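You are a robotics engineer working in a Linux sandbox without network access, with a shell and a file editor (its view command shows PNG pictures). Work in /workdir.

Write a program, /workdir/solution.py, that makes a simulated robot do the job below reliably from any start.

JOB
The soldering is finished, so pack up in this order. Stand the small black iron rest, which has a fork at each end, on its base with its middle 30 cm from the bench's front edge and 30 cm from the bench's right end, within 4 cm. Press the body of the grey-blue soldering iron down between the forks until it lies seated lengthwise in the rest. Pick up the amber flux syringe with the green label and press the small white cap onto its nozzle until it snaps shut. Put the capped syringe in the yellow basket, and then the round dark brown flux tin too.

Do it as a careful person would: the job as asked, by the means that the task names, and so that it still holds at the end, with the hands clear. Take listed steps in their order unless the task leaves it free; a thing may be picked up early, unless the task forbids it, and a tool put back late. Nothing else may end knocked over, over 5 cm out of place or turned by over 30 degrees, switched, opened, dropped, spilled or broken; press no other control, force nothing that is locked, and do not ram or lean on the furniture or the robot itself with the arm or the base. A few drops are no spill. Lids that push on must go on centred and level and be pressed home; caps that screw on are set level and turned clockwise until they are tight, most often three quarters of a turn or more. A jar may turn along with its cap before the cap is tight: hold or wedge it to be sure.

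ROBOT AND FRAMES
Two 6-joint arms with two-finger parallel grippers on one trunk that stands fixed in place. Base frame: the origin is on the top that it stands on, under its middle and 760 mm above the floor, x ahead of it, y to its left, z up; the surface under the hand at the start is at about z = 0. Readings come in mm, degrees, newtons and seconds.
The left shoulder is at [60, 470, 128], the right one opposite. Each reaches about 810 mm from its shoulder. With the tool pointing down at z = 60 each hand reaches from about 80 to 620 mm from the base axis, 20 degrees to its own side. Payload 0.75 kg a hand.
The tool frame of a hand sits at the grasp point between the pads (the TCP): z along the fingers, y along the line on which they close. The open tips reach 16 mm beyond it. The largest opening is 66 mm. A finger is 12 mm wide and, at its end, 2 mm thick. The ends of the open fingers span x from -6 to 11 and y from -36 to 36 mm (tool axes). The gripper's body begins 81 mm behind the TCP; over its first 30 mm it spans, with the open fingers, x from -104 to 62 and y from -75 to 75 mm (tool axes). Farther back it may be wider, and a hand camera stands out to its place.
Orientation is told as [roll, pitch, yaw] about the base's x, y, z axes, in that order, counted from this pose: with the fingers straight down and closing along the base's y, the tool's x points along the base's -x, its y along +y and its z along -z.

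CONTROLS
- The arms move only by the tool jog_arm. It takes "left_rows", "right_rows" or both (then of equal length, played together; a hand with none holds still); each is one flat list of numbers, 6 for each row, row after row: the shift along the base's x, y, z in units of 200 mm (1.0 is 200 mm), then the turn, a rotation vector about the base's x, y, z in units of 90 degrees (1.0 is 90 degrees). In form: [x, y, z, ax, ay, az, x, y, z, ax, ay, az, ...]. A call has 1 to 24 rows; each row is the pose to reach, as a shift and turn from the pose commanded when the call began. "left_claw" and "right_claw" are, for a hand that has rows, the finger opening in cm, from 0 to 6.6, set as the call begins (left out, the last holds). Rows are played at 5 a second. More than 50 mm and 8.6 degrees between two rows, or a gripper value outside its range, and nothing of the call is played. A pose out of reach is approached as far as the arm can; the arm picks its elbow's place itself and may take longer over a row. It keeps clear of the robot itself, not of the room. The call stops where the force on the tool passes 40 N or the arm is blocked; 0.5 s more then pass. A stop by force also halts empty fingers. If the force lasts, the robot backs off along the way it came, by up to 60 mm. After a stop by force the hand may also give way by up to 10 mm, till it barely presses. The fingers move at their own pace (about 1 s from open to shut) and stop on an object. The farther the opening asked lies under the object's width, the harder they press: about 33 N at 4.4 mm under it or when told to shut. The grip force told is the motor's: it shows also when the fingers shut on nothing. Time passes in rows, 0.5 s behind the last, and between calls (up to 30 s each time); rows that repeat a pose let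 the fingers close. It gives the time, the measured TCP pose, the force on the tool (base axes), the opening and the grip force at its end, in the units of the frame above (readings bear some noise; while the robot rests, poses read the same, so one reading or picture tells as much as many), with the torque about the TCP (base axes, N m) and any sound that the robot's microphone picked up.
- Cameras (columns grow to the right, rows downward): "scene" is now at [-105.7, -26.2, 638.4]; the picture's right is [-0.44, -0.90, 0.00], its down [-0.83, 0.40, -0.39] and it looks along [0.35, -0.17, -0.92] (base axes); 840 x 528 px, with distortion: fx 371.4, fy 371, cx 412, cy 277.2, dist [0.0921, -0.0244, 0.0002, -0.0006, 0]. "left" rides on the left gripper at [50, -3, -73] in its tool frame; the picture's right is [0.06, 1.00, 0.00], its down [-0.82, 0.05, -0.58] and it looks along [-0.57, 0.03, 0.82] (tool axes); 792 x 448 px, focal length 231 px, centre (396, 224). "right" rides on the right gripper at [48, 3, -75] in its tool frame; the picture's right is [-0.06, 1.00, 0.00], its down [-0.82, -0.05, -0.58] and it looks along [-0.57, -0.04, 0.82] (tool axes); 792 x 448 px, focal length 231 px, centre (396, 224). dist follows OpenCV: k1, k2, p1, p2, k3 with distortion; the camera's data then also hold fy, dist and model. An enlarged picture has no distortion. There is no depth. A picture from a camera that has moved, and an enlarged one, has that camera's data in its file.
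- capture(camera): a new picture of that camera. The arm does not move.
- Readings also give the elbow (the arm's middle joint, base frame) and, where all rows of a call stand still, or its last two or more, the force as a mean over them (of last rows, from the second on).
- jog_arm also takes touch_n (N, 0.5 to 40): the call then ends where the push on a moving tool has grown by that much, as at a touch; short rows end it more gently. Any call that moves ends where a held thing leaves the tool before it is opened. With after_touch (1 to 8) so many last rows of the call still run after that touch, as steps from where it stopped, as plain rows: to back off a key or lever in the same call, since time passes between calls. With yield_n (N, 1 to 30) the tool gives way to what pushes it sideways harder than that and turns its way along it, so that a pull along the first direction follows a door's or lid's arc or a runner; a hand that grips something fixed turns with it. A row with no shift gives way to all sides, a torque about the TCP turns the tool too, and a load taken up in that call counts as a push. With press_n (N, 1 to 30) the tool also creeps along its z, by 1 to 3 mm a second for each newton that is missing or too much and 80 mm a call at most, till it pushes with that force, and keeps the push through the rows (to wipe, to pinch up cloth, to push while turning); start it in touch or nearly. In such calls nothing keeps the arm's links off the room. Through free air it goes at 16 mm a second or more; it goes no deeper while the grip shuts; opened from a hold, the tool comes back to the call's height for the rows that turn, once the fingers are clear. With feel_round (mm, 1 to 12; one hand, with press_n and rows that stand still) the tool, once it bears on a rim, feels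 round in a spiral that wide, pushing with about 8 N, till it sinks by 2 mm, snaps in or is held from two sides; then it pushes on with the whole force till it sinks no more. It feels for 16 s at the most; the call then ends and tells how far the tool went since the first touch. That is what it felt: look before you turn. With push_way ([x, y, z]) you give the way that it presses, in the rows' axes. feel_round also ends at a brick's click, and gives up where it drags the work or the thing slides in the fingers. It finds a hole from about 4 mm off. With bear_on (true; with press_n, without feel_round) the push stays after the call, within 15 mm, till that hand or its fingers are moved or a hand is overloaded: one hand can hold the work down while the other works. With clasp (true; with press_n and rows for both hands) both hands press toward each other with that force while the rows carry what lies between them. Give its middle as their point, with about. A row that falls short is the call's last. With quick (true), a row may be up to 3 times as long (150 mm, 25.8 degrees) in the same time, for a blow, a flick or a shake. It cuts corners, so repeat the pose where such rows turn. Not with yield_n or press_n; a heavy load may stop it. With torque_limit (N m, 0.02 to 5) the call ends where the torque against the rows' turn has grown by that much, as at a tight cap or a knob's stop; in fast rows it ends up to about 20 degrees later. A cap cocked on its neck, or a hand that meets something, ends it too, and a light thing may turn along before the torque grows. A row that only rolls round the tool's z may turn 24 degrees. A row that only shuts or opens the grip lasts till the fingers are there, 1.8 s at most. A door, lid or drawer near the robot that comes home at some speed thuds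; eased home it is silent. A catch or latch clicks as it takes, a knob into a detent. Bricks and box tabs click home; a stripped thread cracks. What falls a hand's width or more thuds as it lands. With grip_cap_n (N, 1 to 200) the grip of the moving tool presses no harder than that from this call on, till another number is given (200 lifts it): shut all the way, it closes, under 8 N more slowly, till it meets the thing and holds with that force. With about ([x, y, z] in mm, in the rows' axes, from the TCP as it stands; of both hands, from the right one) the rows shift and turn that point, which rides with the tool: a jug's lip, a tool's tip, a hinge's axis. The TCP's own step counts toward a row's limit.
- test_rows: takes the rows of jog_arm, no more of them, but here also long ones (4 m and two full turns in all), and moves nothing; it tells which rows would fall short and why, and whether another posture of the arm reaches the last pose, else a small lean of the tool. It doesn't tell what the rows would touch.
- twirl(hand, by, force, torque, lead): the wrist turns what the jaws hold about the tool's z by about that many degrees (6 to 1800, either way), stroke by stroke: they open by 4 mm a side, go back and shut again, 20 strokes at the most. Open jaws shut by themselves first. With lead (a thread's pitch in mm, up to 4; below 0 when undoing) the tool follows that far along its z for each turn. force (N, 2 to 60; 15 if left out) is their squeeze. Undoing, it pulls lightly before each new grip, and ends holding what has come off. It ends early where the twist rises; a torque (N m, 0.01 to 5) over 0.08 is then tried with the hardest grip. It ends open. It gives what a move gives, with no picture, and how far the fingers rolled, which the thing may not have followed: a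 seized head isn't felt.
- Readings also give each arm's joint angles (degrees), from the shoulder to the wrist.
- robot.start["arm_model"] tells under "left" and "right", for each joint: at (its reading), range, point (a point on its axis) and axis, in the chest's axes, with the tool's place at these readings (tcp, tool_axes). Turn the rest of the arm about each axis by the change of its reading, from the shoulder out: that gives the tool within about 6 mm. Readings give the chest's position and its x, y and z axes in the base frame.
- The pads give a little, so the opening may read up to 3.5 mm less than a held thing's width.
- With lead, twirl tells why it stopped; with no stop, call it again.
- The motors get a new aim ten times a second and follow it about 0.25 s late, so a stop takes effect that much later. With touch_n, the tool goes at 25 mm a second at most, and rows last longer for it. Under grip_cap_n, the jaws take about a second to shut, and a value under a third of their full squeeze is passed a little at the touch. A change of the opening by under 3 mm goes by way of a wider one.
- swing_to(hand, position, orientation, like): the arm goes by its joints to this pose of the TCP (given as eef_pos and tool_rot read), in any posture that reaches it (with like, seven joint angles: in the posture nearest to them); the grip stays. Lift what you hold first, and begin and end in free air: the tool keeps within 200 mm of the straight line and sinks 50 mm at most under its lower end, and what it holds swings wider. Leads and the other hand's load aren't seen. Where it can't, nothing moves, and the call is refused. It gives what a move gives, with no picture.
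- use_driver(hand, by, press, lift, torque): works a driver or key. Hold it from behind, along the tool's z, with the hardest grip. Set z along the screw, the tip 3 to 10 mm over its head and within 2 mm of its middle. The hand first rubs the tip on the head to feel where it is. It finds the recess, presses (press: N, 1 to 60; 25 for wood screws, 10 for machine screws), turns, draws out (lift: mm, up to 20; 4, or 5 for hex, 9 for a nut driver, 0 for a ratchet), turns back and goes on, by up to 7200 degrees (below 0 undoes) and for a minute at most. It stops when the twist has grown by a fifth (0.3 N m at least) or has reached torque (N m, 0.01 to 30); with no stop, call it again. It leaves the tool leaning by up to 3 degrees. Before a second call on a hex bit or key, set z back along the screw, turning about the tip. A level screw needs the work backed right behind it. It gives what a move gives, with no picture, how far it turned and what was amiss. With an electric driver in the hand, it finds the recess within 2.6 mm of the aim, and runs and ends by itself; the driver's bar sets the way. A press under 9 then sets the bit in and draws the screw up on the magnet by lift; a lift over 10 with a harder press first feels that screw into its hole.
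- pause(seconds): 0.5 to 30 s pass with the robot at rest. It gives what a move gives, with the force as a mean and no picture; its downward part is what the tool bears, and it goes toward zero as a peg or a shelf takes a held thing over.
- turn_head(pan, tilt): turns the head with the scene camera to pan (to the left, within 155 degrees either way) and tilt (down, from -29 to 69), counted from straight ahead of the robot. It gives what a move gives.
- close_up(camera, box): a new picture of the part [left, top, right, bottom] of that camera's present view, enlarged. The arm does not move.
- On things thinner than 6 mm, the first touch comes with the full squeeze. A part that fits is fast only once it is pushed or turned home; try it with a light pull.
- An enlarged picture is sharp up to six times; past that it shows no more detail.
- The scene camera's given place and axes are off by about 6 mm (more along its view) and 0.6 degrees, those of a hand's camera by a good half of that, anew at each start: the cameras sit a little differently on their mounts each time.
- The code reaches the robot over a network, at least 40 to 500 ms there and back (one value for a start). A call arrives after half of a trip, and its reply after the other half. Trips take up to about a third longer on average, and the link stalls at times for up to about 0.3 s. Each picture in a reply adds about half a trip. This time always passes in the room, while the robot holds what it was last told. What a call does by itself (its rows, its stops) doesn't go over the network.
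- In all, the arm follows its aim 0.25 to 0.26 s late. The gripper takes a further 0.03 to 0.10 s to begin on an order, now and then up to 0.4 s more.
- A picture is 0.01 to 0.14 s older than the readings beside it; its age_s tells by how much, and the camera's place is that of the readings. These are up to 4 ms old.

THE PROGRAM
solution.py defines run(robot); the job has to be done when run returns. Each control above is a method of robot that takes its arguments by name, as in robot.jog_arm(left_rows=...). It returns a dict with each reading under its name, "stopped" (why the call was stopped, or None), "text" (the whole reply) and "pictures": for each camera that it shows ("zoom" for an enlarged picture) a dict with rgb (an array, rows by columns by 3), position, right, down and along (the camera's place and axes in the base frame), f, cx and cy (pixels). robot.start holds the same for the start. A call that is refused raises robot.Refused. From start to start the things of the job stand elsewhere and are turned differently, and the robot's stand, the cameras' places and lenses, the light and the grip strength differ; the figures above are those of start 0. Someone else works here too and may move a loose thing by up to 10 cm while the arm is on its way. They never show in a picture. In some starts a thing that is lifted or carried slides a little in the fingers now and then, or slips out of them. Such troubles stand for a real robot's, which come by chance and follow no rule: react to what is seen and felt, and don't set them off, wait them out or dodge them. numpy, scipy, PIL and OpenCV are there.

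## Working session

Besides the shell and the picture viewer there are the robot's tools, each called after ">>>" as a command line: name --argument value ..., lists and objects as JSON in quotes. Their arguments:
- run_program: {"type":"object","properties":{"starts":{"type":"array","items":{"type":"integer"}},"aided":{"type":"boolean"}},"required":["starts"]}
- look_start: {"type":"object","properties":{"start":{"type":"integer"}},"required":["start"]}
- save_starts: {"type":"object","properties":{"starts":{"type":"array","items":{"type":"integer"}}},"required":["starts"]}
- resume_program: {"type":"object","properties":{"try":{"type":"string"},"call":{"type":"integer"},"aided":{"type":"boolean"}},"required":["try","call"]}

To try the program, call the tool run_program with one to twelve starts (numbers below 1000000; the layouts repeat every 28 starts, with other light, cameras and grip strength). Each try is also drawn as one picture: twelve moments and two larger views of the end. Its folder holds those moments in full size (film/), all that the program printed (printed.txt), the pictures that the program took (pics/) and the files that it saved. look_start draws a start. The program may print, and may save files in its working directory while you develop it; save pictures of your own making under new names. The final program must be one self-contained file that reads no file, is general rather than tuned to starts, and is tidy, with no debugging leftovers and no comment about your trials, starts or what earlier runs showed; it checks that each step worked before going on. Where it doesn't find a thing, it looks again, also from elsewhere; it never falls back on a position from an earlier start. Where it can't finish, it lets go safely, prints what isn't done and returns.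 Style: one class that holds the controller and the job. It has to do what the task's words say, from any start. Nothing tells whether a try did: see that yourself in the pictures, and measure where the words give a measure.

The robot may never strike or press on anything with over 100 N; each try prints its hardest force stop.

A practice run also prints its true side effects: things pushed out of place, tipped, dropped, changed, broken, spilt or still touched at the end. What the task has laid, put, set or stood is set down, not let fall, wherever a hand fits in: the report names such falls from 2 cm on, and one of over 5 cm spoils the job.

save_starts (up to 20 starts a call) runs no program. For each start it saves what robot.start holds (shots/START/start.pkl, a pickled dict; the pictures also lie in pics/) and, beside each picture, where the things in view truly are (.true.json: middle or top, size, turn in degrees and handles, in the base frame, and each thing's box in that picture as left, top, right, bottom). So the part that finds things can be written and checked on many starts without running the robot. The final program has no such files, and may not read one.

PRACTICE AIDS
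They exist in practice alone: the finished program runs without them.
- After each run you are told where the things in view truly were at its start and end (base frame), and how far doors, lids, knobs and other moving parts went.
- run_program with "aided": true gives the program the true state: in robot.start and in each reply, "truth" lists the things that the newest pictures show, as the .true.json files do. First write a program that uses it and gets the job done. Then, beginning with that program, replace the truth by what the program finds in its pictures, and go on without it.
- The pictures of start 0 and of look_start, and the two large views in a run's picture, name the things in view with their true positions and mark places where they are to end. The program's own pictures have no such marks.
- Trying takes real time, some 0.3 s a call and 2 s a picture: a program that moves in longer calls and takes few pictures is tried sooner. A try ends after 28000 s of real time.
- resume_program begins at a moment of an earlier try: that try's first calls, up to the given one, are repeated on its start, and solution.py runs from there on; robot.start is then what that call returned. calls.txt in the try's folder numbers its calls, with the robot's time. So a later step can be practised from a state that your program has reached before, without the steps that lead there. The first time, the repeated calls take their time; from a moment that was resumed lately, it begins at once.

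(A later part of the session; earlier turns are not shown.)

View /workdir/pics/m0.png

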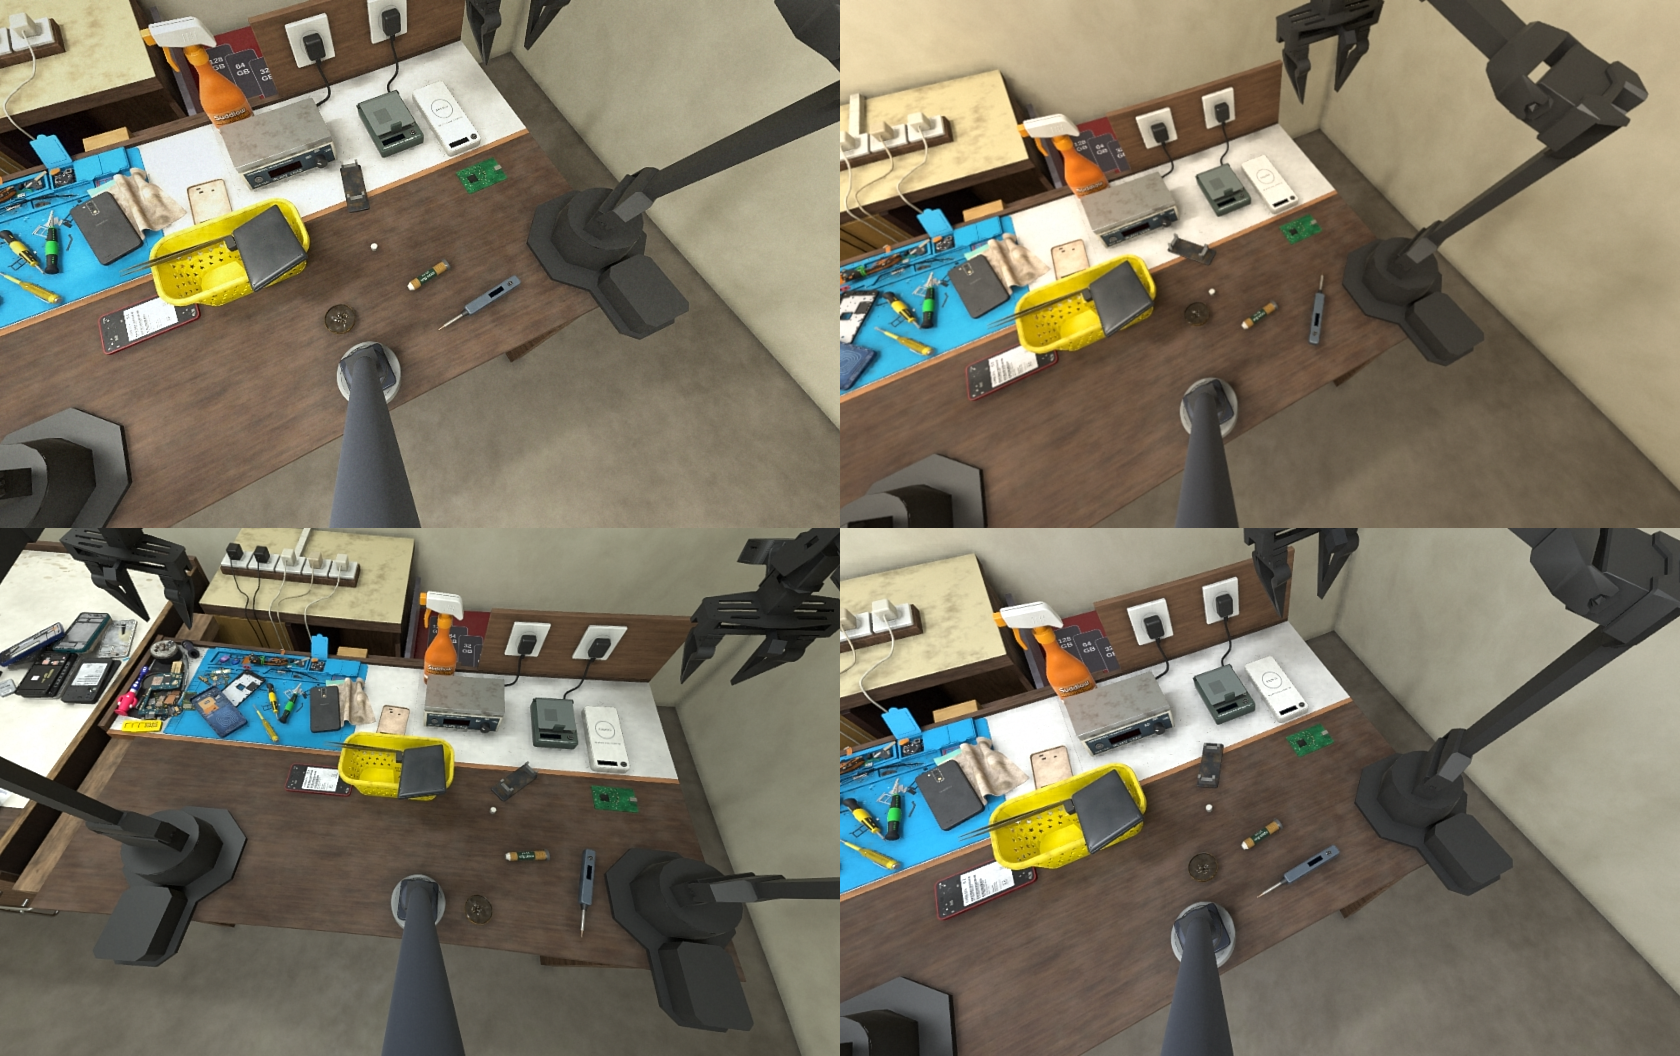

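View /workdir/pics/m4.png

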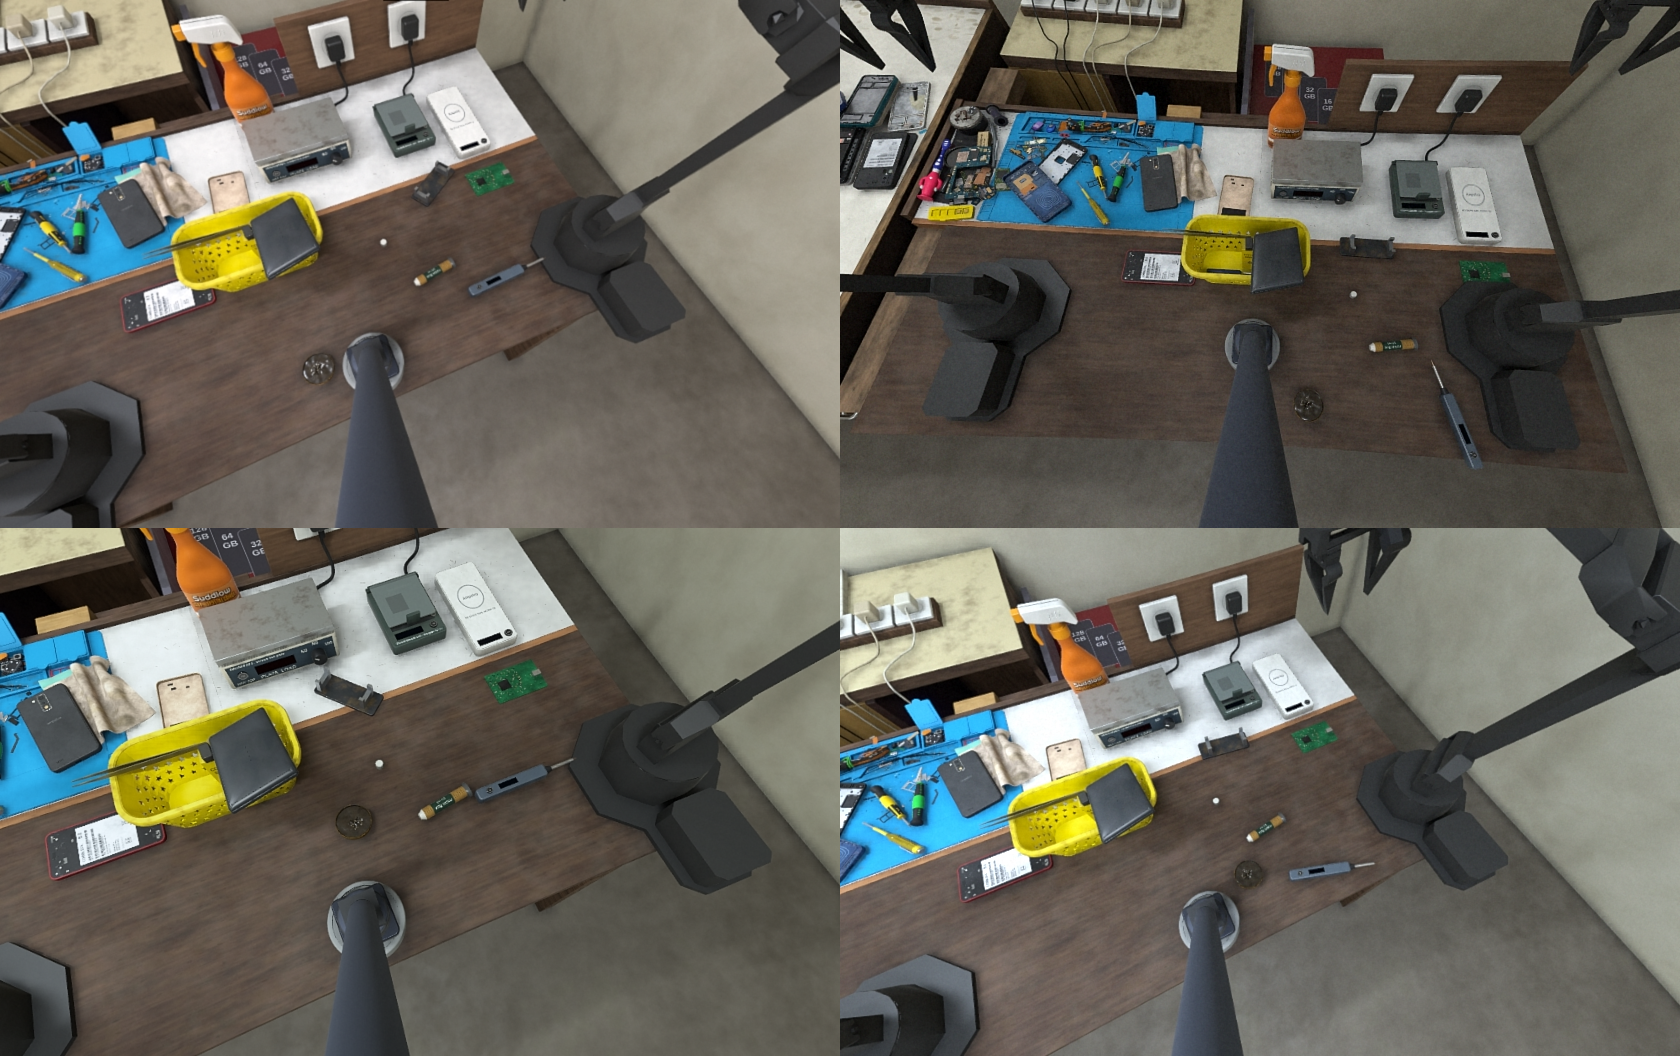

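View /workdir/pics/m8.png

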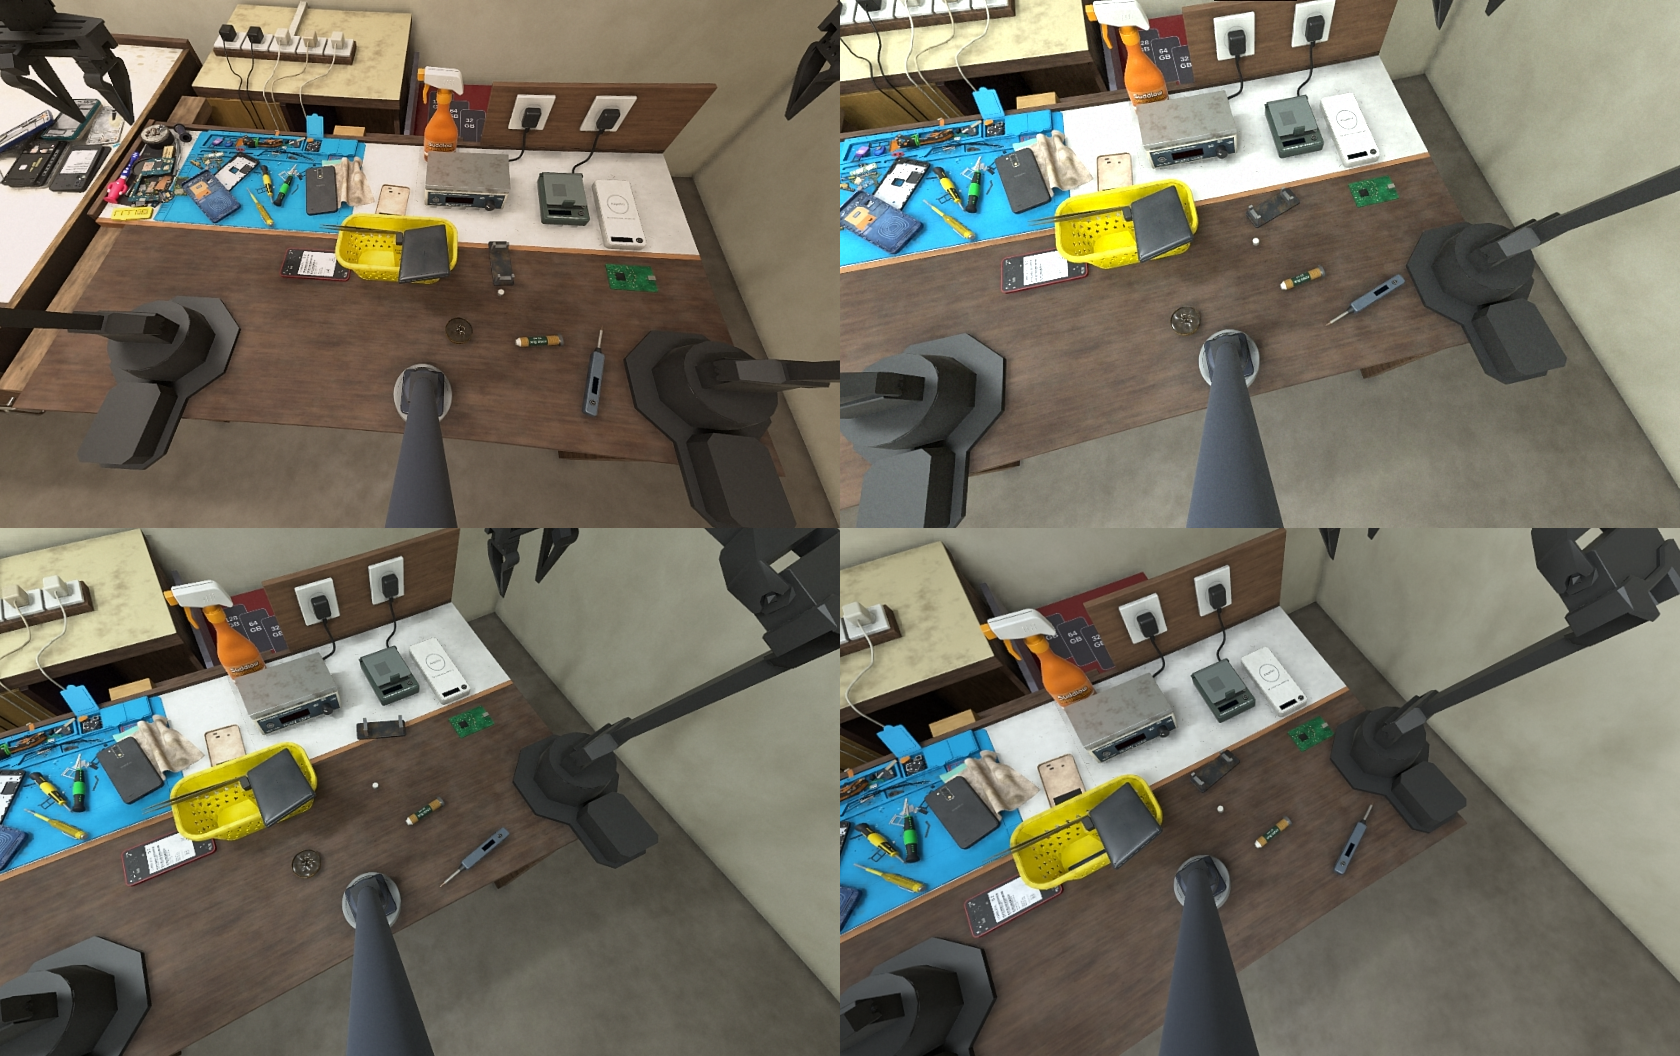

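```bash
cd /workdir && python3 -c "
import json
seen=set()
for s in range(40):
  for c in ('scene','left','right'):
    for x in json.load(open(f'shots/{s}/pics/000_{c}.true.json'))['things']:
        if x['name'] not in seen and s>0 or (s==0 and False):
            print(s,c,x)
        seen.add(x['name'])
"
```

```text
1 scene {'name': 'repair bench', 'top': [294.0, 117.0, 0.0], 'size': [1265.0, 704.0], 'yaw': -90.0}
1 scene {'name': 'charger power button', 'centre': [427.0, -282.0, 25.0], 'handles': [[427.0, -282.0, 26.0]], 'moves': 'slides', 'axis': [0.0, 0.0, -1.0], 'now': -0.0, 'shut_open': [0.0, 2.0]}
1 scene {'name': 'wireless power bank', 'centre': [445.0, -370.0, 9.0], 'size': [80.0, 190.0, 18.0], 'yaw': -90.0, 'tilt': 0, 'foot_top_z': [0.0, 18.0], 'box': [400, 155, 459, 215]}
1 scene {'name': 'charger lid', 'centre': [486.0, -249.0, 33.0], 'moves': 'turns', 'axis': [0.0, 1.0, 0.0], 'pivot': [539.0, -250.0, 31.0], 'now': -0.0, 'shut_open': [0.0, 105.0], 'box': [356, 162, 403, 200]}
2 scene {'name': 'black and silver mid-frame', 'centre': [499.0, 519.0, 5.0], 'size': [146.0, 69.0, 7.0], 'yaw': -26.0, 'tilt': 2, 'foot_top_z': [-1.0, 11.0], 'box': [213, 140, 266, 180]}
3 scene {'name': 'long tweezers', 'centre': [294.0, 196.0, 98.0], 'size': [168.0, 9.0, 9.0], 'yaw': -92.0, 'tilt': 1, 'foot_top_z': [93.0, 104.0], 'box': [117, 270, 230, 314]}
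3 scene {'name': 'red opened phone', 'centre': [260.0, 300.0, 4.0], 'size': [73.0, 150.0, 8.0], 'yaw': 0.0, 'tilt': 0, 'foot_top_z': [0.0, 8.0], 'box': [94, 318, 198, 392]}
5 scene {'name': 'battery charger plug', 'centre': [540.0, -430.0, 110.0], 'size': [36.0, 40.0, 43.0], 'yaw': -90.0, 'tilt': 90, 'foot_top_z': [90.0, 130.0], 'box': [614, 89, 643, 118]}
5 scene {'name': 'battery charger', 'centre': [375.0, -350.0, 14.0], 'size': [100.0, 136.0, 28.0], 'yaw': -90.0, 'tilt': 0, 'foot_top_z': [0.0, 28.0], 'box': [548, 160, 606, 220]}
5 scene {'name': 'battery charger cord', 'centre': [502.0, -414.0, 23.0], 'corners': [[529.0, -428.0, 74.0], [445.0, -380.0, 14.0], [445.0, -380.0, 14.0], [526.0, -436.0, 25.0]], 'top_z': 80.0, 'box': [585, 116, 618, 160]}
5 scene {'name': 'screen hot plate plug', 'centre': [540.0, -260.0, 110.0], 'size': [36.0, 40.0, 43.0], 'yaw': -90.0, 'tilt': 90, 'foot_top_z': [90.0, 130.0], 'box': [534, 88, 558, 116]}
10 scene {'name': 'blue repair mat', 'centre': [499.0, 474.0, 5.0], 'size': [451.0, 302.0, 10.0], 'yaw': -90.0, 'tilt': 0, 'foot_top_z': [0.0, 10.0], 'box': [-50, 165, 183, 365]}
14 scene {'name': 'soldering iron power button', 'centre': [146.0, -334.0, 18.0], 'handles': [[146.0, -334.0, 19.0]], 'moves': 'slides', 'axis': [0.0, 0.0, -1.0], 'now': -0.0, 'shut_open': [0.0, 2.0], 'box': [592, 289, 598, 294]}
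17 scene {'name': 'olive circuit board', 'centre': [354.0, 575.0, 4.0], 'size': [68.0, 38.0, 2.0], 'yaw': 18.0, 'tilt': 0, 'foot_top_z': [3.0, 5.0], 'box': [117, 163, 137, 190]}
17 scene {'name': 'short blue charging board', 'centre': [424.0, 526.0, 4.0], 'size': [32.0, 15.0, 2.0], 'yaw': 121.0, 'tilt': 5, 'foot_top_z': [2.0, 7.0], 'box': [154, 143, 170, 154]}
39 scene {'name': 'microphone piece', 'centre': [392.0, 430.0, 3.0], 'size': [12.0, 5.0, 2.0], 'yaw': 68.0, 'tilt': 0, 'foot_top_z': [2.0, 4.0]}
39 scene {'name': 'shield plate', 'centre': [426.0, 422.0, 3.0], 'size': [27.0, 16.0, 1.0], 'yaw': 107.0, 'tilt': 0, 'foot_top_z': [2.0, 3.0], 'box': [5, 252, 24, 265]}
39 scene {'name': 'key flex strip', 'centre': [437.0, 423.0, 4.0], 'size': [35.0, 4.0, 1.0], 'yaw': -17.0, 'tilt': 4, 'foot_top_z': [2.0, 5.0], 'box': [9, 244, 16, 263]}
39 scene {'name': 'small steel clip', 'centre': [419.0, 407.0, 4.0], 'size': [13.0, 6.0, 2.0], 'yaw': 133.0, 'tilt': 12, 'foot_top_z': [2.0, 6.0], 'box': [22, 256, 28, 263]}
```

```bash
cd /workdir && cat > solution.py <<'E'
import numpy as np
def run(robot):
    print([m for m in dir(robot) if not m.startswith('_')])
    print(robot.start.get('truth'))
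    for box in ([320,150,400,220],[350,225,400,270],[395,245,465,300],[430,260,530,340],[310,295,370,345],[130,180,330,320]):
        r=robot.close_up(camera='scene',box=box)
        p=r['pictures']['zoom']
        print({k:(v if k!='rgb' else v.shape) for k,v in p.items()})
        print(r['text'])
        print(r.get('truth'))
    r=robot.turn_head(pan=-60,tilt=69)
    print(r['text'], r['pictures'].keys())
    r=robot.jog_arm(right_rows=[0,0.2,0,0,0,0, 0,0.4,-0.1,0,0,0, 0,0.6,-0.2,0,0,0,0,0.8,-0.3,0,0,0,0,1.0,-0.4,0,0,0,0,1.1,-0.6,0,0,0,0,1.2,-0.8,0,0,0])
    print(r['text'], r['pictures'].keys(), r.keys())
    r=robot.pause(seconds=0.5)
    print(r['text'])
    r=robot.test_rows(right_rows=[-1.5,0,-0.5,0,0,0, -2,0,-0.5,0,0,1])
    print(r)
E
```

```text
(no output)
```

>>> run_program --starts '[0]' --aided true

```text
start 0: the program ran to its end; ended at 7 s after 10 calls; force stops 0; side effects: none; picture: runs/003_start0/film.png
truly, at the start (base frame, mm): soldering iron rest middle [365.0, -118.0, 14.0], turned 167.0 degrees; cordless soldering iron middle [32.0, -224.0, 9.0], turned 97.0 degrees; iron rest top [359.0, -117.0, 18.0], turned 167.0 degrees; flux syringe middle [121.0, -166.0, 9.0], turned -81.0 degrees; yellow basket middle [275.0, 120.0, 47.0], turned -90.0 degrees; burnt flux tin middle [115.0, 11.0, 5.0], turned -12.0 degrees; yellow tester screwdriver middle [408.0, 471.0, 9.0], turned 40.0 degrees; green precision screwdriver middle [475.0, 421.0, 10.0], turned -6.0 degrees; power bank button middle [364.0, -395.0, 19.0], slid to -0.0 (shut 0.0, open 2.0); charging board middle [280.0, -370.0, 3.0], turned -90.0 degrees; yellow precision screwdriver middle [471.0, 465.0, 10.0], turned -156.0 degrees; black SIM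 tray middle [461.0, 480.0, 3.0], turned 118.0 degrees; thin grey flex strip middle [470.0, 400.0, 3.0], turned -16.0 degrees; blue rear housing middle [426.0, 590.0, 10.0], turned 48.0 degrees; silver SIM tray middle [512.0, 437.0, 3.0], turned -134.0 degrees; volume key middle [517.0, 508.0, 3.0], turned 86.0 degrees
truly, at the end (base frame, mm): soldering iron rest middle [365.0, -118.0, 14.0], turned 167.0 degrees; cordless soldering iron middle [32.0, -224.0, 9.0], turned 97.0 degrees; iron rest top [359.0, -117.0, 18.0], turned 167.0 degrees; flux syringe middle [121.0, -166.0, 9.0], turned -81.0 degrees; yellow basket middle [275.0, 120.0, 47.0], turned -90.0 degrees; burnt flux tin middle [115.0, 11.0, 5.0], turned -12.0 degrees; syringe cap middle [220.0, -100.0, 6.0], turned -90.0 degrees; hot plate dial middle [435.0, -78.0, 28.0], turned to -50.0 degrees (shut -50.0, open 50.0); black wallet middle [246.0, 67.0, 104.0], turned -84.0 degrees; glue carton middle [280.0, 68.0, 49.0], turned -86.0 degrees; amber tape roll middle [253.0, 68.0, 30.0], turned -88.0 degrees; dark rubber block middle [276.0, 116.0, 101.0], turned -87.0 degrees; charger power button middle [427.0, -282.0, 25.0], slid to -0.0 (shut 0.0, open 2.0); swab carton middle [282.0, 110.0, 49.0], turned -93.0 degrees; hot plate power button middle [443.0, 48.0, 31.0], slid to -0.0 (shut 0.0, open 2.0); screen hot plate middle [500.0, -20.0, 36.0], turned -90.0 degrees
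truly, parts that move: power bank button slides from 0 (shut) to 2 (open) mm: -0 at the start, -0 to -0 on the way, -0 at the end; hot plate dial turns from -50 (shut) to 50 (open) degrees: -50 at the start, -50 to -50 on the way, -50 at the end; charger power button slides from 0 (shut) to 2 (open) mm: -0 at the start, -0 to -0 on the way, -0 at the end; hot plate power button slides from 0 (shut) to 2 (open) mm: -0 at the start, -0 to -0 on the way, -0 at the end
: "row 2 (row 2: the arm would meet the robot's body; short by 46.0 mm and 41.0 degrees; another posture of the arm reaches the last pose)", 'truth': [{'name': 'soldering iron rest', 'centre': [365.0, -118.0, 14.0], 'size': [112.0, 44.0, 28.0], 'yaw': 167.0, 'tilt': 0, 'foot_top_z': [0.0, 28.0]}, {'name': 'cordless soldering iron', 'centre': [32.0, -224.0, 9.0], 'size': [175.0, 20.0, 17.0], 'yaw': 97.0, 'tilt': 0, 'foot_top_z': [0.0, 17.0]}, {'name': 'iron rest', 'top': [359.0, -117.0, 18.0], 'size': [200.0, 24.0], 'yaw': 167.0}, {'name': 'flux syringe', 'centre': [121.0, -166.0, 9.0], 'size': [18.0, 24.0, 86.0], 'yaw': -81.0, 'tilt': 90, 'foot_top_z': [-1.0, 18.0]}, {'name': 'yellow basket', 'centre': [275.0, 120.0, 47.0], 'size': [239.0, 132.0, 94.0], 'yaw': -90.0, 'tilt': 0, 'foot_top_z': [0.0, 94.0]}, {'name': 'burnt flux tin', 'centre': [115.0, 11.0, 5.0], 'size': [53.0, 52.0, 10.0], 'yaw': -12.0, 'tilt': 0, 'foot_top_z': [0.0, 10.0]}, {'name': 'syringe cap', 'centre': [220.0, -100.0, 6.0], 'size': [13.0, 13.0, 12.0], 'yaw': -90.0, 'tilt': 0, 'foot_top_z': [0.0, 12.0]}, {'name': 'hot plate dial', 'centre': [435.0, -78.0, 28.0], 'moves': 'turns', 'axis': [1.0, 0.0, 0.0], 'pivot': [443.0, -78.0, 28.0], 'now': -50.0, 'shut_open': [-50.0, 50.0]}, {'name': 'black wallet', 'centre': [246.0, 67.0, 104.0], 'size':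 [96.0, 125.0, 19.0], 'yaw': -84.0, 'tilt': 0, 'foot_top_z': [94.0, 113.0]}, {'name': 'glue carton', 'centre': [280.0, 68.0, 49.0], 'size': [44.0, 34.0, 91.0], 'yaw': -86.0, 'tilt': 0, 'foot_top_z': [3.0, 94.0]}, {'name': 'amber tape roll', 'centre': [253.0, 68.0, 30.0], 'size': [55.0, 55.0, 20.0], 'yaw': -88.0, 'tilt': 90, 'foot_top_z': [-4.0, 63.0]}, {'name': 'dark rubber block', 'centre': [276.0, 116.0, 101.0], 'size': [14.0, 22.0, 13.0], 'yaw': -87.0, 'tilt': 0, 'foot_top_z': [94.0, 107.0]}, {'name': 'charger power button', 'centre': [427.0, -282.0, 25.0], 'handles': [[427.0, -282.0, 26.0]], 'moves': 'slides', 'axis': [0.0, 0.0, -1.0], 'now': -0.0, 'shut_open': [0.0, 2.0]}, {'name': 'swab carton', 'centre': [282.0, 110.0, 49.0], 'size': [36.0, 30.0, 91.0], 'yaw': -93.0, 'tilt': 0, 'foot_top_z': [3.0, 94.0]}, {'name': 'hot plate power button', 'centre': [443.0, 48.0, 31.0], 'handles': [[441.0, 48.0, 31.0]], 'moves': 'slides', 'axis': [1.0, 0.0, 0.0], 'now': -0.0, 'shut_open': [0.0, 2.0]}, {'name': 'screen hot plate', 'centre': [500.0, -20.0, 36.0], 'size': [190.0, 112.0, 72.0], 'yaw': -90.0, 'tilt': 0, 'foot_top_z': [0.0, 72.0]}], 'pictures': {}}
```

```bash
cd /workdir && ls runs runs/003_start0 runs/003_start0/*/; cut -c1-400 runs/003_start0/printed.txt; cat runs/003_start0/calls.txt | cut -c1-200; ls pics
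```

```text
runs:
003_start0

runs/003_start0:
calls.txt
film
film.png
pics
printed.txt
solution.py

runs/003_start0/film/:
00_0s.png
01_0s.png
02_0s.png
03_6s.png
04_6s.png
05_6s.png
06_6s.png
07_6s.png
08_6s.png
09_7s.png
10_7s.png
11_7s.png

runs/003_start0/pics/:
000_left.json
000_left.png
000_right.json
000_right.png
000_scene.json
000_scene.png
001_zoom.json
001_zoom.png
002_zoom.json
002_zoom.png
003_zoom.json
003_zoom.png
004_zoom.json
004_zoom.png
005_zoom.json
005_zoom.png
006_zoom.json
006_zoom.png
['Refused', 'start']
[{'name': 'soldering iron rest', 'centre': [365.0, -118.0, 14.0], 'size': [112.0, 44.0, 28.0], 'yaw': 167.0, 'tilt': 0, 'foot_top_z': [0.0, 28.0]}, {'name': 'cordless soldering iron', 'centre': [32.0, -224.0, 9.0], 'size': [175.0, 20.0, 17.0], 'yaw': 97.0, 'tilt': 0, 'foot_top_z': [0.0, 17.0]}, {'name': 'iron rest', 'top': [359.0, -117.0, 18.0], 'size': [200.0, 24.0], 'yaw': 167.0}, {'name': 'flux
{'position': array([-105.7,  -26.3,  638.4]), 'right': array([-0.4351, -0.9004,  0.    ]), 'down': array([-0.8298,  0.401 , -0.3881]), 'along': array([ 0.3494, -0.1689, -0.9216]), 'f': 2821.8, 'cx': 811.6, 'cy': 957.6, 'age_s': 0.118, 'rgb': (526, 840, 3)}
7.60 times; it has an f, cx and cy of its own
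[{'name': 'soldering iron rest', 'centre': [365.0, -118.0, 14.0], 'size': [112.0, 44.0, 28.0], 'yaw': 167.0, 'tilt': 0, 'foot_top_z': [0.0, 28.0]}, {'name': 'cordless soldering iron', 'centre': [32.0, -224.0, 9.0], 'size': [175.0, 20.0, 17.0], 'yaw': 97.0, 'tilt': 0, 'foot_top_z': [0.0, 17.0]}, {'name': 'iron rest', 'top': [359.0, -117.0, 18.0], 'size': [200.0, 24.0], 'yaw': 167.0}, {'name': 'flux
{'position': array([-105.7,  -26.3,  638.4]), 'right': array([-0.4352, -0.9004,  0.    ]), 'down': array([-0.8298,  0.401 , -0.3881]), 'along': array([ 0.3494, -0.1689, -0.9216]), 'f': 4343.2, 'cx': 851.4, 'cy': 610.0, 'age_s': 0.102, 'rgb': (526, 840, 3)}
11.69 times; it has an f, cx and cy of its own
[{'name': 'soldering iron rest', 'centre': [365.0, -118.0, 14.0], 'size': [112.0, 44.0, 28.0], 'yaw': 167.0, 'tilt': 0, 'foot_top_z': [0.0, 28.0]}, {'name': 'cordless soldering iron', 'centre': [32.0, -224.0, 9.0], 'size': [175.0, 20.0, 17.0], 'yaw': 97.0, 'tilt': 0, 'foot_top_z': [0.0, 17.0]}, {'name': 'iron rest', 'top': [359.0, -117.0, 18.0], 'size': [200.0, 24.0], 'yaw': 167.0}, {'name': 'flux
{'position': array([-105.7,  -26.3,  638.4]), 'right': array([-0.4352, -0.9004,  0.    ]), 'down': array([-0.8298,  0.401 , -0.3881]), 'along': array([ 0.3494, -0.1689, -0.9216]), 'f': 3548.2, 'cx': 248.5, 'cy': 307.4, 'age_s': 0.112, 'rgb': (526, 840, 3)}
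9.55 times; it has an f, cx and cy of its own
[{'name': 'soldering iron rest', 'centre': [365.0, -118.0, 14.0], 'size': [112.0, 44.0, 28.0], 'yaw': 167.0, 'tilt': 0, 'foot_top_z': [0.0, 28.0]}, {'name': 'cordless soldering iron', 'centre': [32.0, -224.0, 9.0], 'size': [175.0, 20.0, 17.0], 'yaw': 97.0, 'tilt': 0, 'foot_top_z': [0.0, 17.0]}, {'name': 'iron rest', 'top': [359.0, -117.0, 18.0], 'size': [200.0, 24.0], 'yaw': 167.0}, {'name': 'flux
{'position': array([-105.7,  -26.3,  638.4]), 'right': array([-0.4352, -0.9004,  0.    ]), 'down': array([-0.8298,  0.401 , -0.3881]), 'along': array([ 0.3494, -0.1689, -0.9216]), 'f': 2445.5, 'cx': -24.5, 'cy': 113.2, 'age_s': 0.123, 'rgb': (526, 840, 3)}
6.58 times; it has an f, cx and cy of its own
[{'name': 'soldering iron rest', 'centre': [365.0, -118.0, 14.0], 'size': [112.0, 44.0, 28.0], 'yaw': 167.0, 'tilt': 0, 'foot_top_z': [0.0, 28.0]}, {'name': 'cordless soldering iron', 'centre': [32.0, -224.0, 9.0], 'size': [175.0, 20.0, 17.0], 'yaw': 97.0, 'tilt': 0, 'foot_top_z': [0.0, 17.0]}, {'name': 'iron rest', 'top': [359.0, -117.0, 18.0], 'size': [200.0, 24.0], 'yaw': 167.0}, {'name': 'flux
{'position': array([-105.7,  -26.3,  638.4]), 'right': array([-0.4352, -0.9004,  0.    ]), 'down': array([-0.8298,  0.401 , -0.3881]), 'along': array([ 0.3494, -0.1689, -0.9216]), 'f': 3915.3, 'cx': 1173.7, 'cy': -186.6, 'age_s': 0.12, 'rgb': (526, 840, 3)}
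10.54 times; it has an f, cx and cy of its own
[{'name': 'soldering iron rest', 'centre': [365.0, -118.0, 14.0], 'size': [112.0, 44.0, 28.0], 'yaw': 167.0, 'tilt': 0, 'foot_top_z': [0.0, 28.0]}, {'name': 'cordless soldering iron', 'centre': [32.0, -224.0, 9.0], 'size': [175.0, 20.0, 17.0], 'yaw': 97.0, 'tilt': 0, 'foot_top_z': [0.0, 17.0]}, {'name': 'iron rest', 'top': [359.0, -117.0, 18.0], 'size': [200.0, 24.0], 'yaw': 167.0}, {'name': 'flux
{'position': array([-105.7,  -26.3,  638.4]), 'right': array([-0.4352, -0.9004,  0.    ]), 'down': array([-0.8298,  0.401 , -0.3881]), 'along': array([ 0.3494, -0.1689, -0.9216]), 'f': 1405.9, 'cx': 1085.1, 'cy': 364.5, 'age_s': 0.127, 'rgb': (526, 840, 3)}
3.79 times; it has an f, cx and cy of its own
[{'name': 'soldering iron rest', 'centre': [365.0, -118.0, 14.0], 'size': [112.0, 44.0, 28.0], 'yaw': 167.0, 'tilt': 0, 'foot_top_z': [0.0, 28.0]}, {'name': 'cordless soldering iron', 'centre': [32.0, -224.0, 9.0], 'size': [175.0, 20.0, 17.0], 'yaw': 97.0, 'tilt': 0, 'foot_top_z': [0.0, 17.0]}, {'name': 'iron rest', 'top': [359.0, -117.0, 18.0], 'size': [200.0, 24.0], 'yaw': 167.0}, {'name': 'flux
time: 3.6
left_eef_pos: [396.8, 469.5, 278.7]
left_tool_rot: [0.2, 0.5, 0.0]
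left_wrist_force: [3.8, 0.5, 3.9]
left_torque: [-0.01, 0.33, -0.02]
left_width: 65.9
left_grasp_force: 0.0
left_joint angles: [0.2, -3.3, 0.0, 84.2, -0.2, 99.6, 0.1]
left_elbow: [102.1, 470.2, 430.9]
right_eef_pos: [286.1, -357.0, 282.3]
right_tool_rot: [-0.2, 0.3, 0.1]
right_wrist_force: [0.3, -0.2, 0.4]
right_torque: [-0.01, 0.15, 0.05]
right_width: 65.9
right_grasp_force: 0.0
right_joint angles: [26.6, -19.1, 0.0, 99.3, -0.1, 100.2, 26.5]
right_elbow: [23.2, -488.9, 431.0]
chest position: [-0.0, 0.0, 128.2]
chest axes: [[1.0, 0.0, 0.0], [0.0, 1.0, 0.0], [0.0, 0.0, 1.0]]
head pan, tilt: [-60.1, 68.8] dict_keys([])
time: 5.7
left_eef_pos: [396.8, 469.5, 278.6]
left_tool_rot: [0.2, 0.5, 0.0]
left_wrist_force: [4.0, 0.0, 3.4]
left_torque: [-0.04, 0.28, 0.02]
left_width: 65.9
left_grasp_force: 0.2
left_joint angles: [0.2, -3.3, 0.0, 84.2, -0.2, 99.6, 0.1]
left_elbow: [102.1, 470.2, 430.9]
right_eef_pos: [285.6, -119.8, 127.0]
right_tool_rot: [-0.2, -0.2, 0.1]
right_wrist_force: [1.5, 1.1, 5.2]
right_torque: [-0.2, 0.15, 0.0]
right_width: 65.9
right_grasp_force: 0.0
right_joint angles: [57.4, 13.5, 0.0, 91.8, -0.3, 74.8, 57.3]
right_elbow: [129.0, -362.1, 406.2]
right joints allow a turn about the tool's z of: [110.0, -230.0]
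chest position: [-0.0, 0.0, 128.2]
chest axes: [[1.0, 0.0, 0.0], [0.0, 1.0, 0.0], [0.0, 0.0, 1.0]]
head pan, tilt: [-60.1, 68.8] dict_keys([]) dict_keys(['stopped', 'text', 'time', 'left_eef_pos', 'left_tool_rot', 'left_wrist_force', 'left_torque', 'left_width', 'left_grasp_force', 'left_joint angles', 'left_elbow', 'right_eef_pos', 'right_tool_rot', 'right_wrist_force', 'right_torque', 'right_width', 'right_grasp_force', 'right_joint angles', 'right_elbow', "right joints allow a turn about the
time: 6.9
left_eef_pos: [396.9, 469.7, 278.2]
left_tool_rot: [0.2, 0.5, 0.0]
left_wrist_force: [1.6, -0.3, 2.2]
left_mean force: [2.76, -0.7, 2.91]
left_torque: [0.0, 0.24, 0.02]
left_width: 65.9
left_grasp_force: 0.1
left_joint angles: [0.2, -3.3, 0.0, 84.2, -0.2, 99.6, 0.1]
left_elbow: [102.1, 470.2, 430.9]
right_eef_pos: [285.6, -118.8, 124.7]
right_tool_rot: [-0.4, -0.1, 0.1]
right_wrist_force: [-1.2, -2.5, 3.9]
right_mean force: [-0.68, -2.28, 3.94]
right_torque: [-0.28, 0.18, 0.03]
right_width: 65.9
right_grasp_force: 0.2
right_joint angles: [57.4, 13.8, 0.0, 91.9, -0.3, 74.6, 57.3]
right_elbow: [129.9, -361.1, 405.1]
chest position: [-0.0, 0.0, 128.2]
chest axes: [[1.0, 0.0, 0.0], [0.0, 1.0, 0.0], [0.0, 0.0, 1.0]]
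head pan, tilt: [-60.1, 68.8]
{'stopped': None, 'text': "right hand would fall short: row 2 (row 2: the arm would meet the robot's body; short by 46.0 mm and 41.0 degrees; another posture of the arm reaches the last pose)", 'right hand would fall short': "row 2 (row 2: the arm would meet the robot's body; short by 46.0 mm and 41.0 degrees; another posture of the arm reaches the last pose)", 'truth': [{'name': 'soldering iron r
1 0.2 s close_up
2 0.6 s close_up
3 0.9 s close_up
4 1.2 s close_up
5 1.5 s close_up
6 1.8 s close_up
7 3.6 s turn_head
8 5.7 s jog_arm
9 6.9 s pause
10 7.1 s test_rows
m0.png
m12.png
m16.png
m20.png
m24.png
m4.png
m8.png
```

```bash
cd /workdir && cat > mont.py <<'E'
import sys
from PIL import Image
# usage: mont.py out cols scale files...
out,cols,sc=sys.argv[1],int(sys.argv[2]),float(sys.argv[3])
ims=[Image.open(f).convert('RGB') for f in sys.argv[4:]]
from PIL import ImageDraw
ims=[i.resize((int(i.width*sc),int(i.height*sc)),Image.LANCZOS) for i in ims]
w=max(i.width for i in ims);h=max(i.height for i in ims)
M=Image.new('RGB',(w*cols,h*((len(ims)+cols-1)//cols)))
for k,i in enumerate(ims):
    ImageDraw.Draw(i).text((3,3),sys.argv[4+k].split('/')[-1],fill=(255,0,255))
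    M.paste(i,((k%cols)*w,(k//cols)*h))
M.save(out,quality=88)
E
python3 mont.py pics/a.jpg 2 0.9 runs/003_start0/pics/00[1-6]_zoom.png
```

```text
(no output)
```

View /workdir/pics/a.jpg

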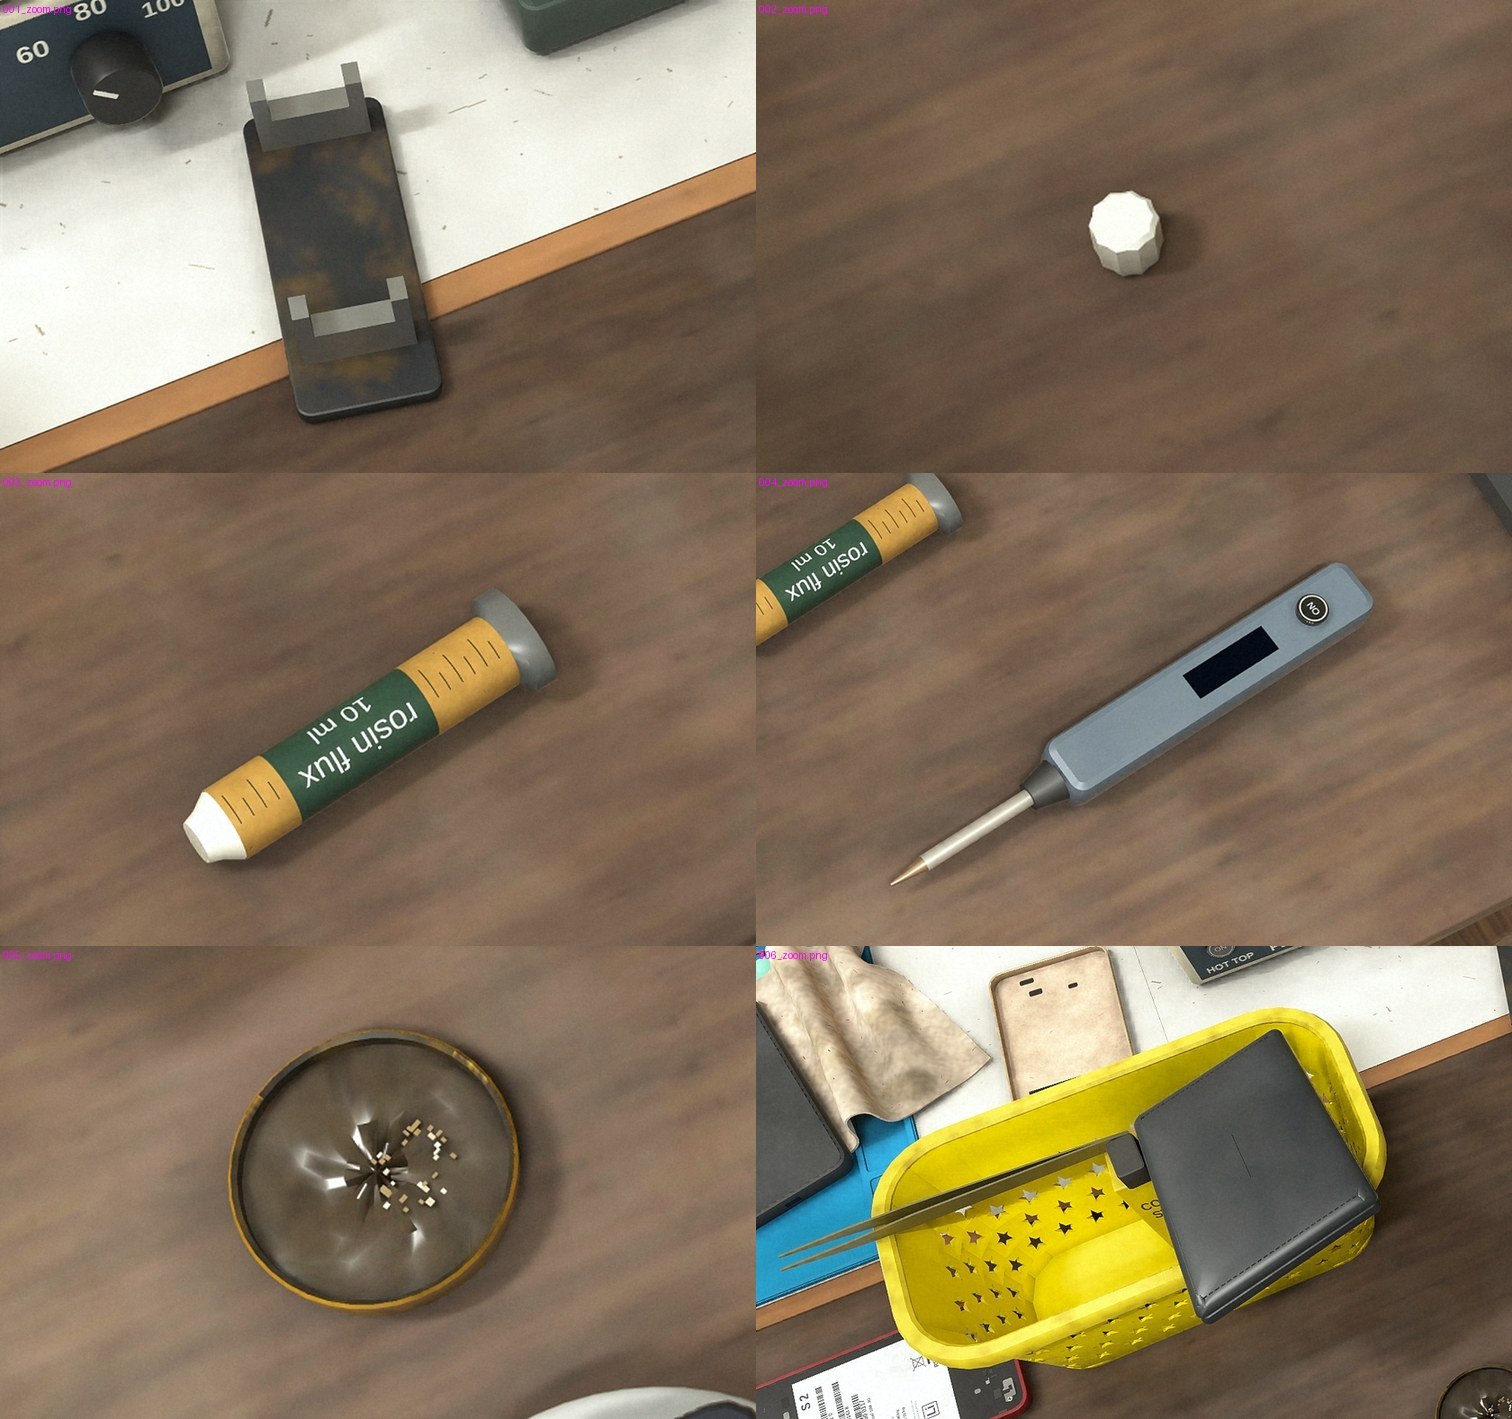

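View /workdir/runs/003_start0/film.png

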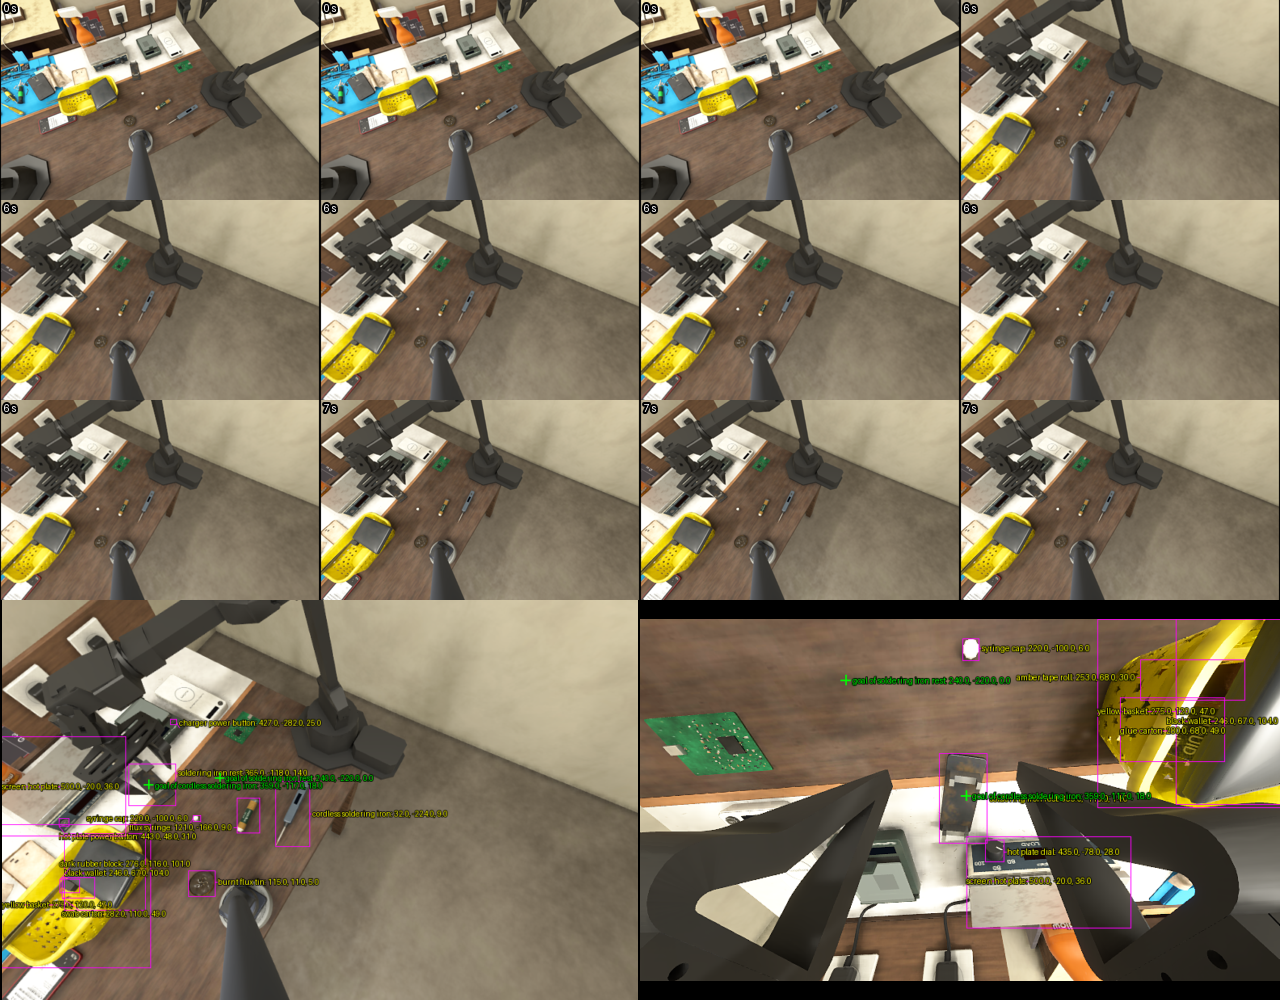

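>>> look_start --start 11

```text
time: 0.0
left_eef_pos: [300.2, 469.7, 326.5]
left_tool_rot: [0.1, 0.4, -0.3]
left_wrist_force: [0.2, -0.2, -0.5]
left_torque: [0.02, 0.0, 0.01]
left_width: 66.0
left_grasp_force: 0.1
left_joint angles: [0.1, -19.3, 0.0, 90.8, -0.1, 108.9, -0.3]
left_elbow: [17.0, 469.9, 431.0]
right_eef_pos: [287.0, -440.2, 314.9]
right_tool_rot: [0.0, 0.2, 0.1]
right_wrist_force: [0.0, 0.4, -0.3]
right_torque: [-0.01, 0.04, -0.02]
right_width: 66.0
right_grasp_force: 0.1
right_joint angles: [7.5, -22.0, 0.0, 95.3, 0.1, 107.0, 7.3]
right_elbow: [2.9, -477.0, 427.8]
chest position: [0.0, 0.0, 128.1]
chest axes: [[1.0, -0.0002, 0.0], [0.0002, 1.0, 0.0], [0.0, 0.0, 1.0]]
head pan, tilt: [-30.9, 68.8]
pictures: runs/004_start11/pics/000_scene.png, runs/004_start11/pics/000_right.png, runs/004_start11/pics/000_left.png
```

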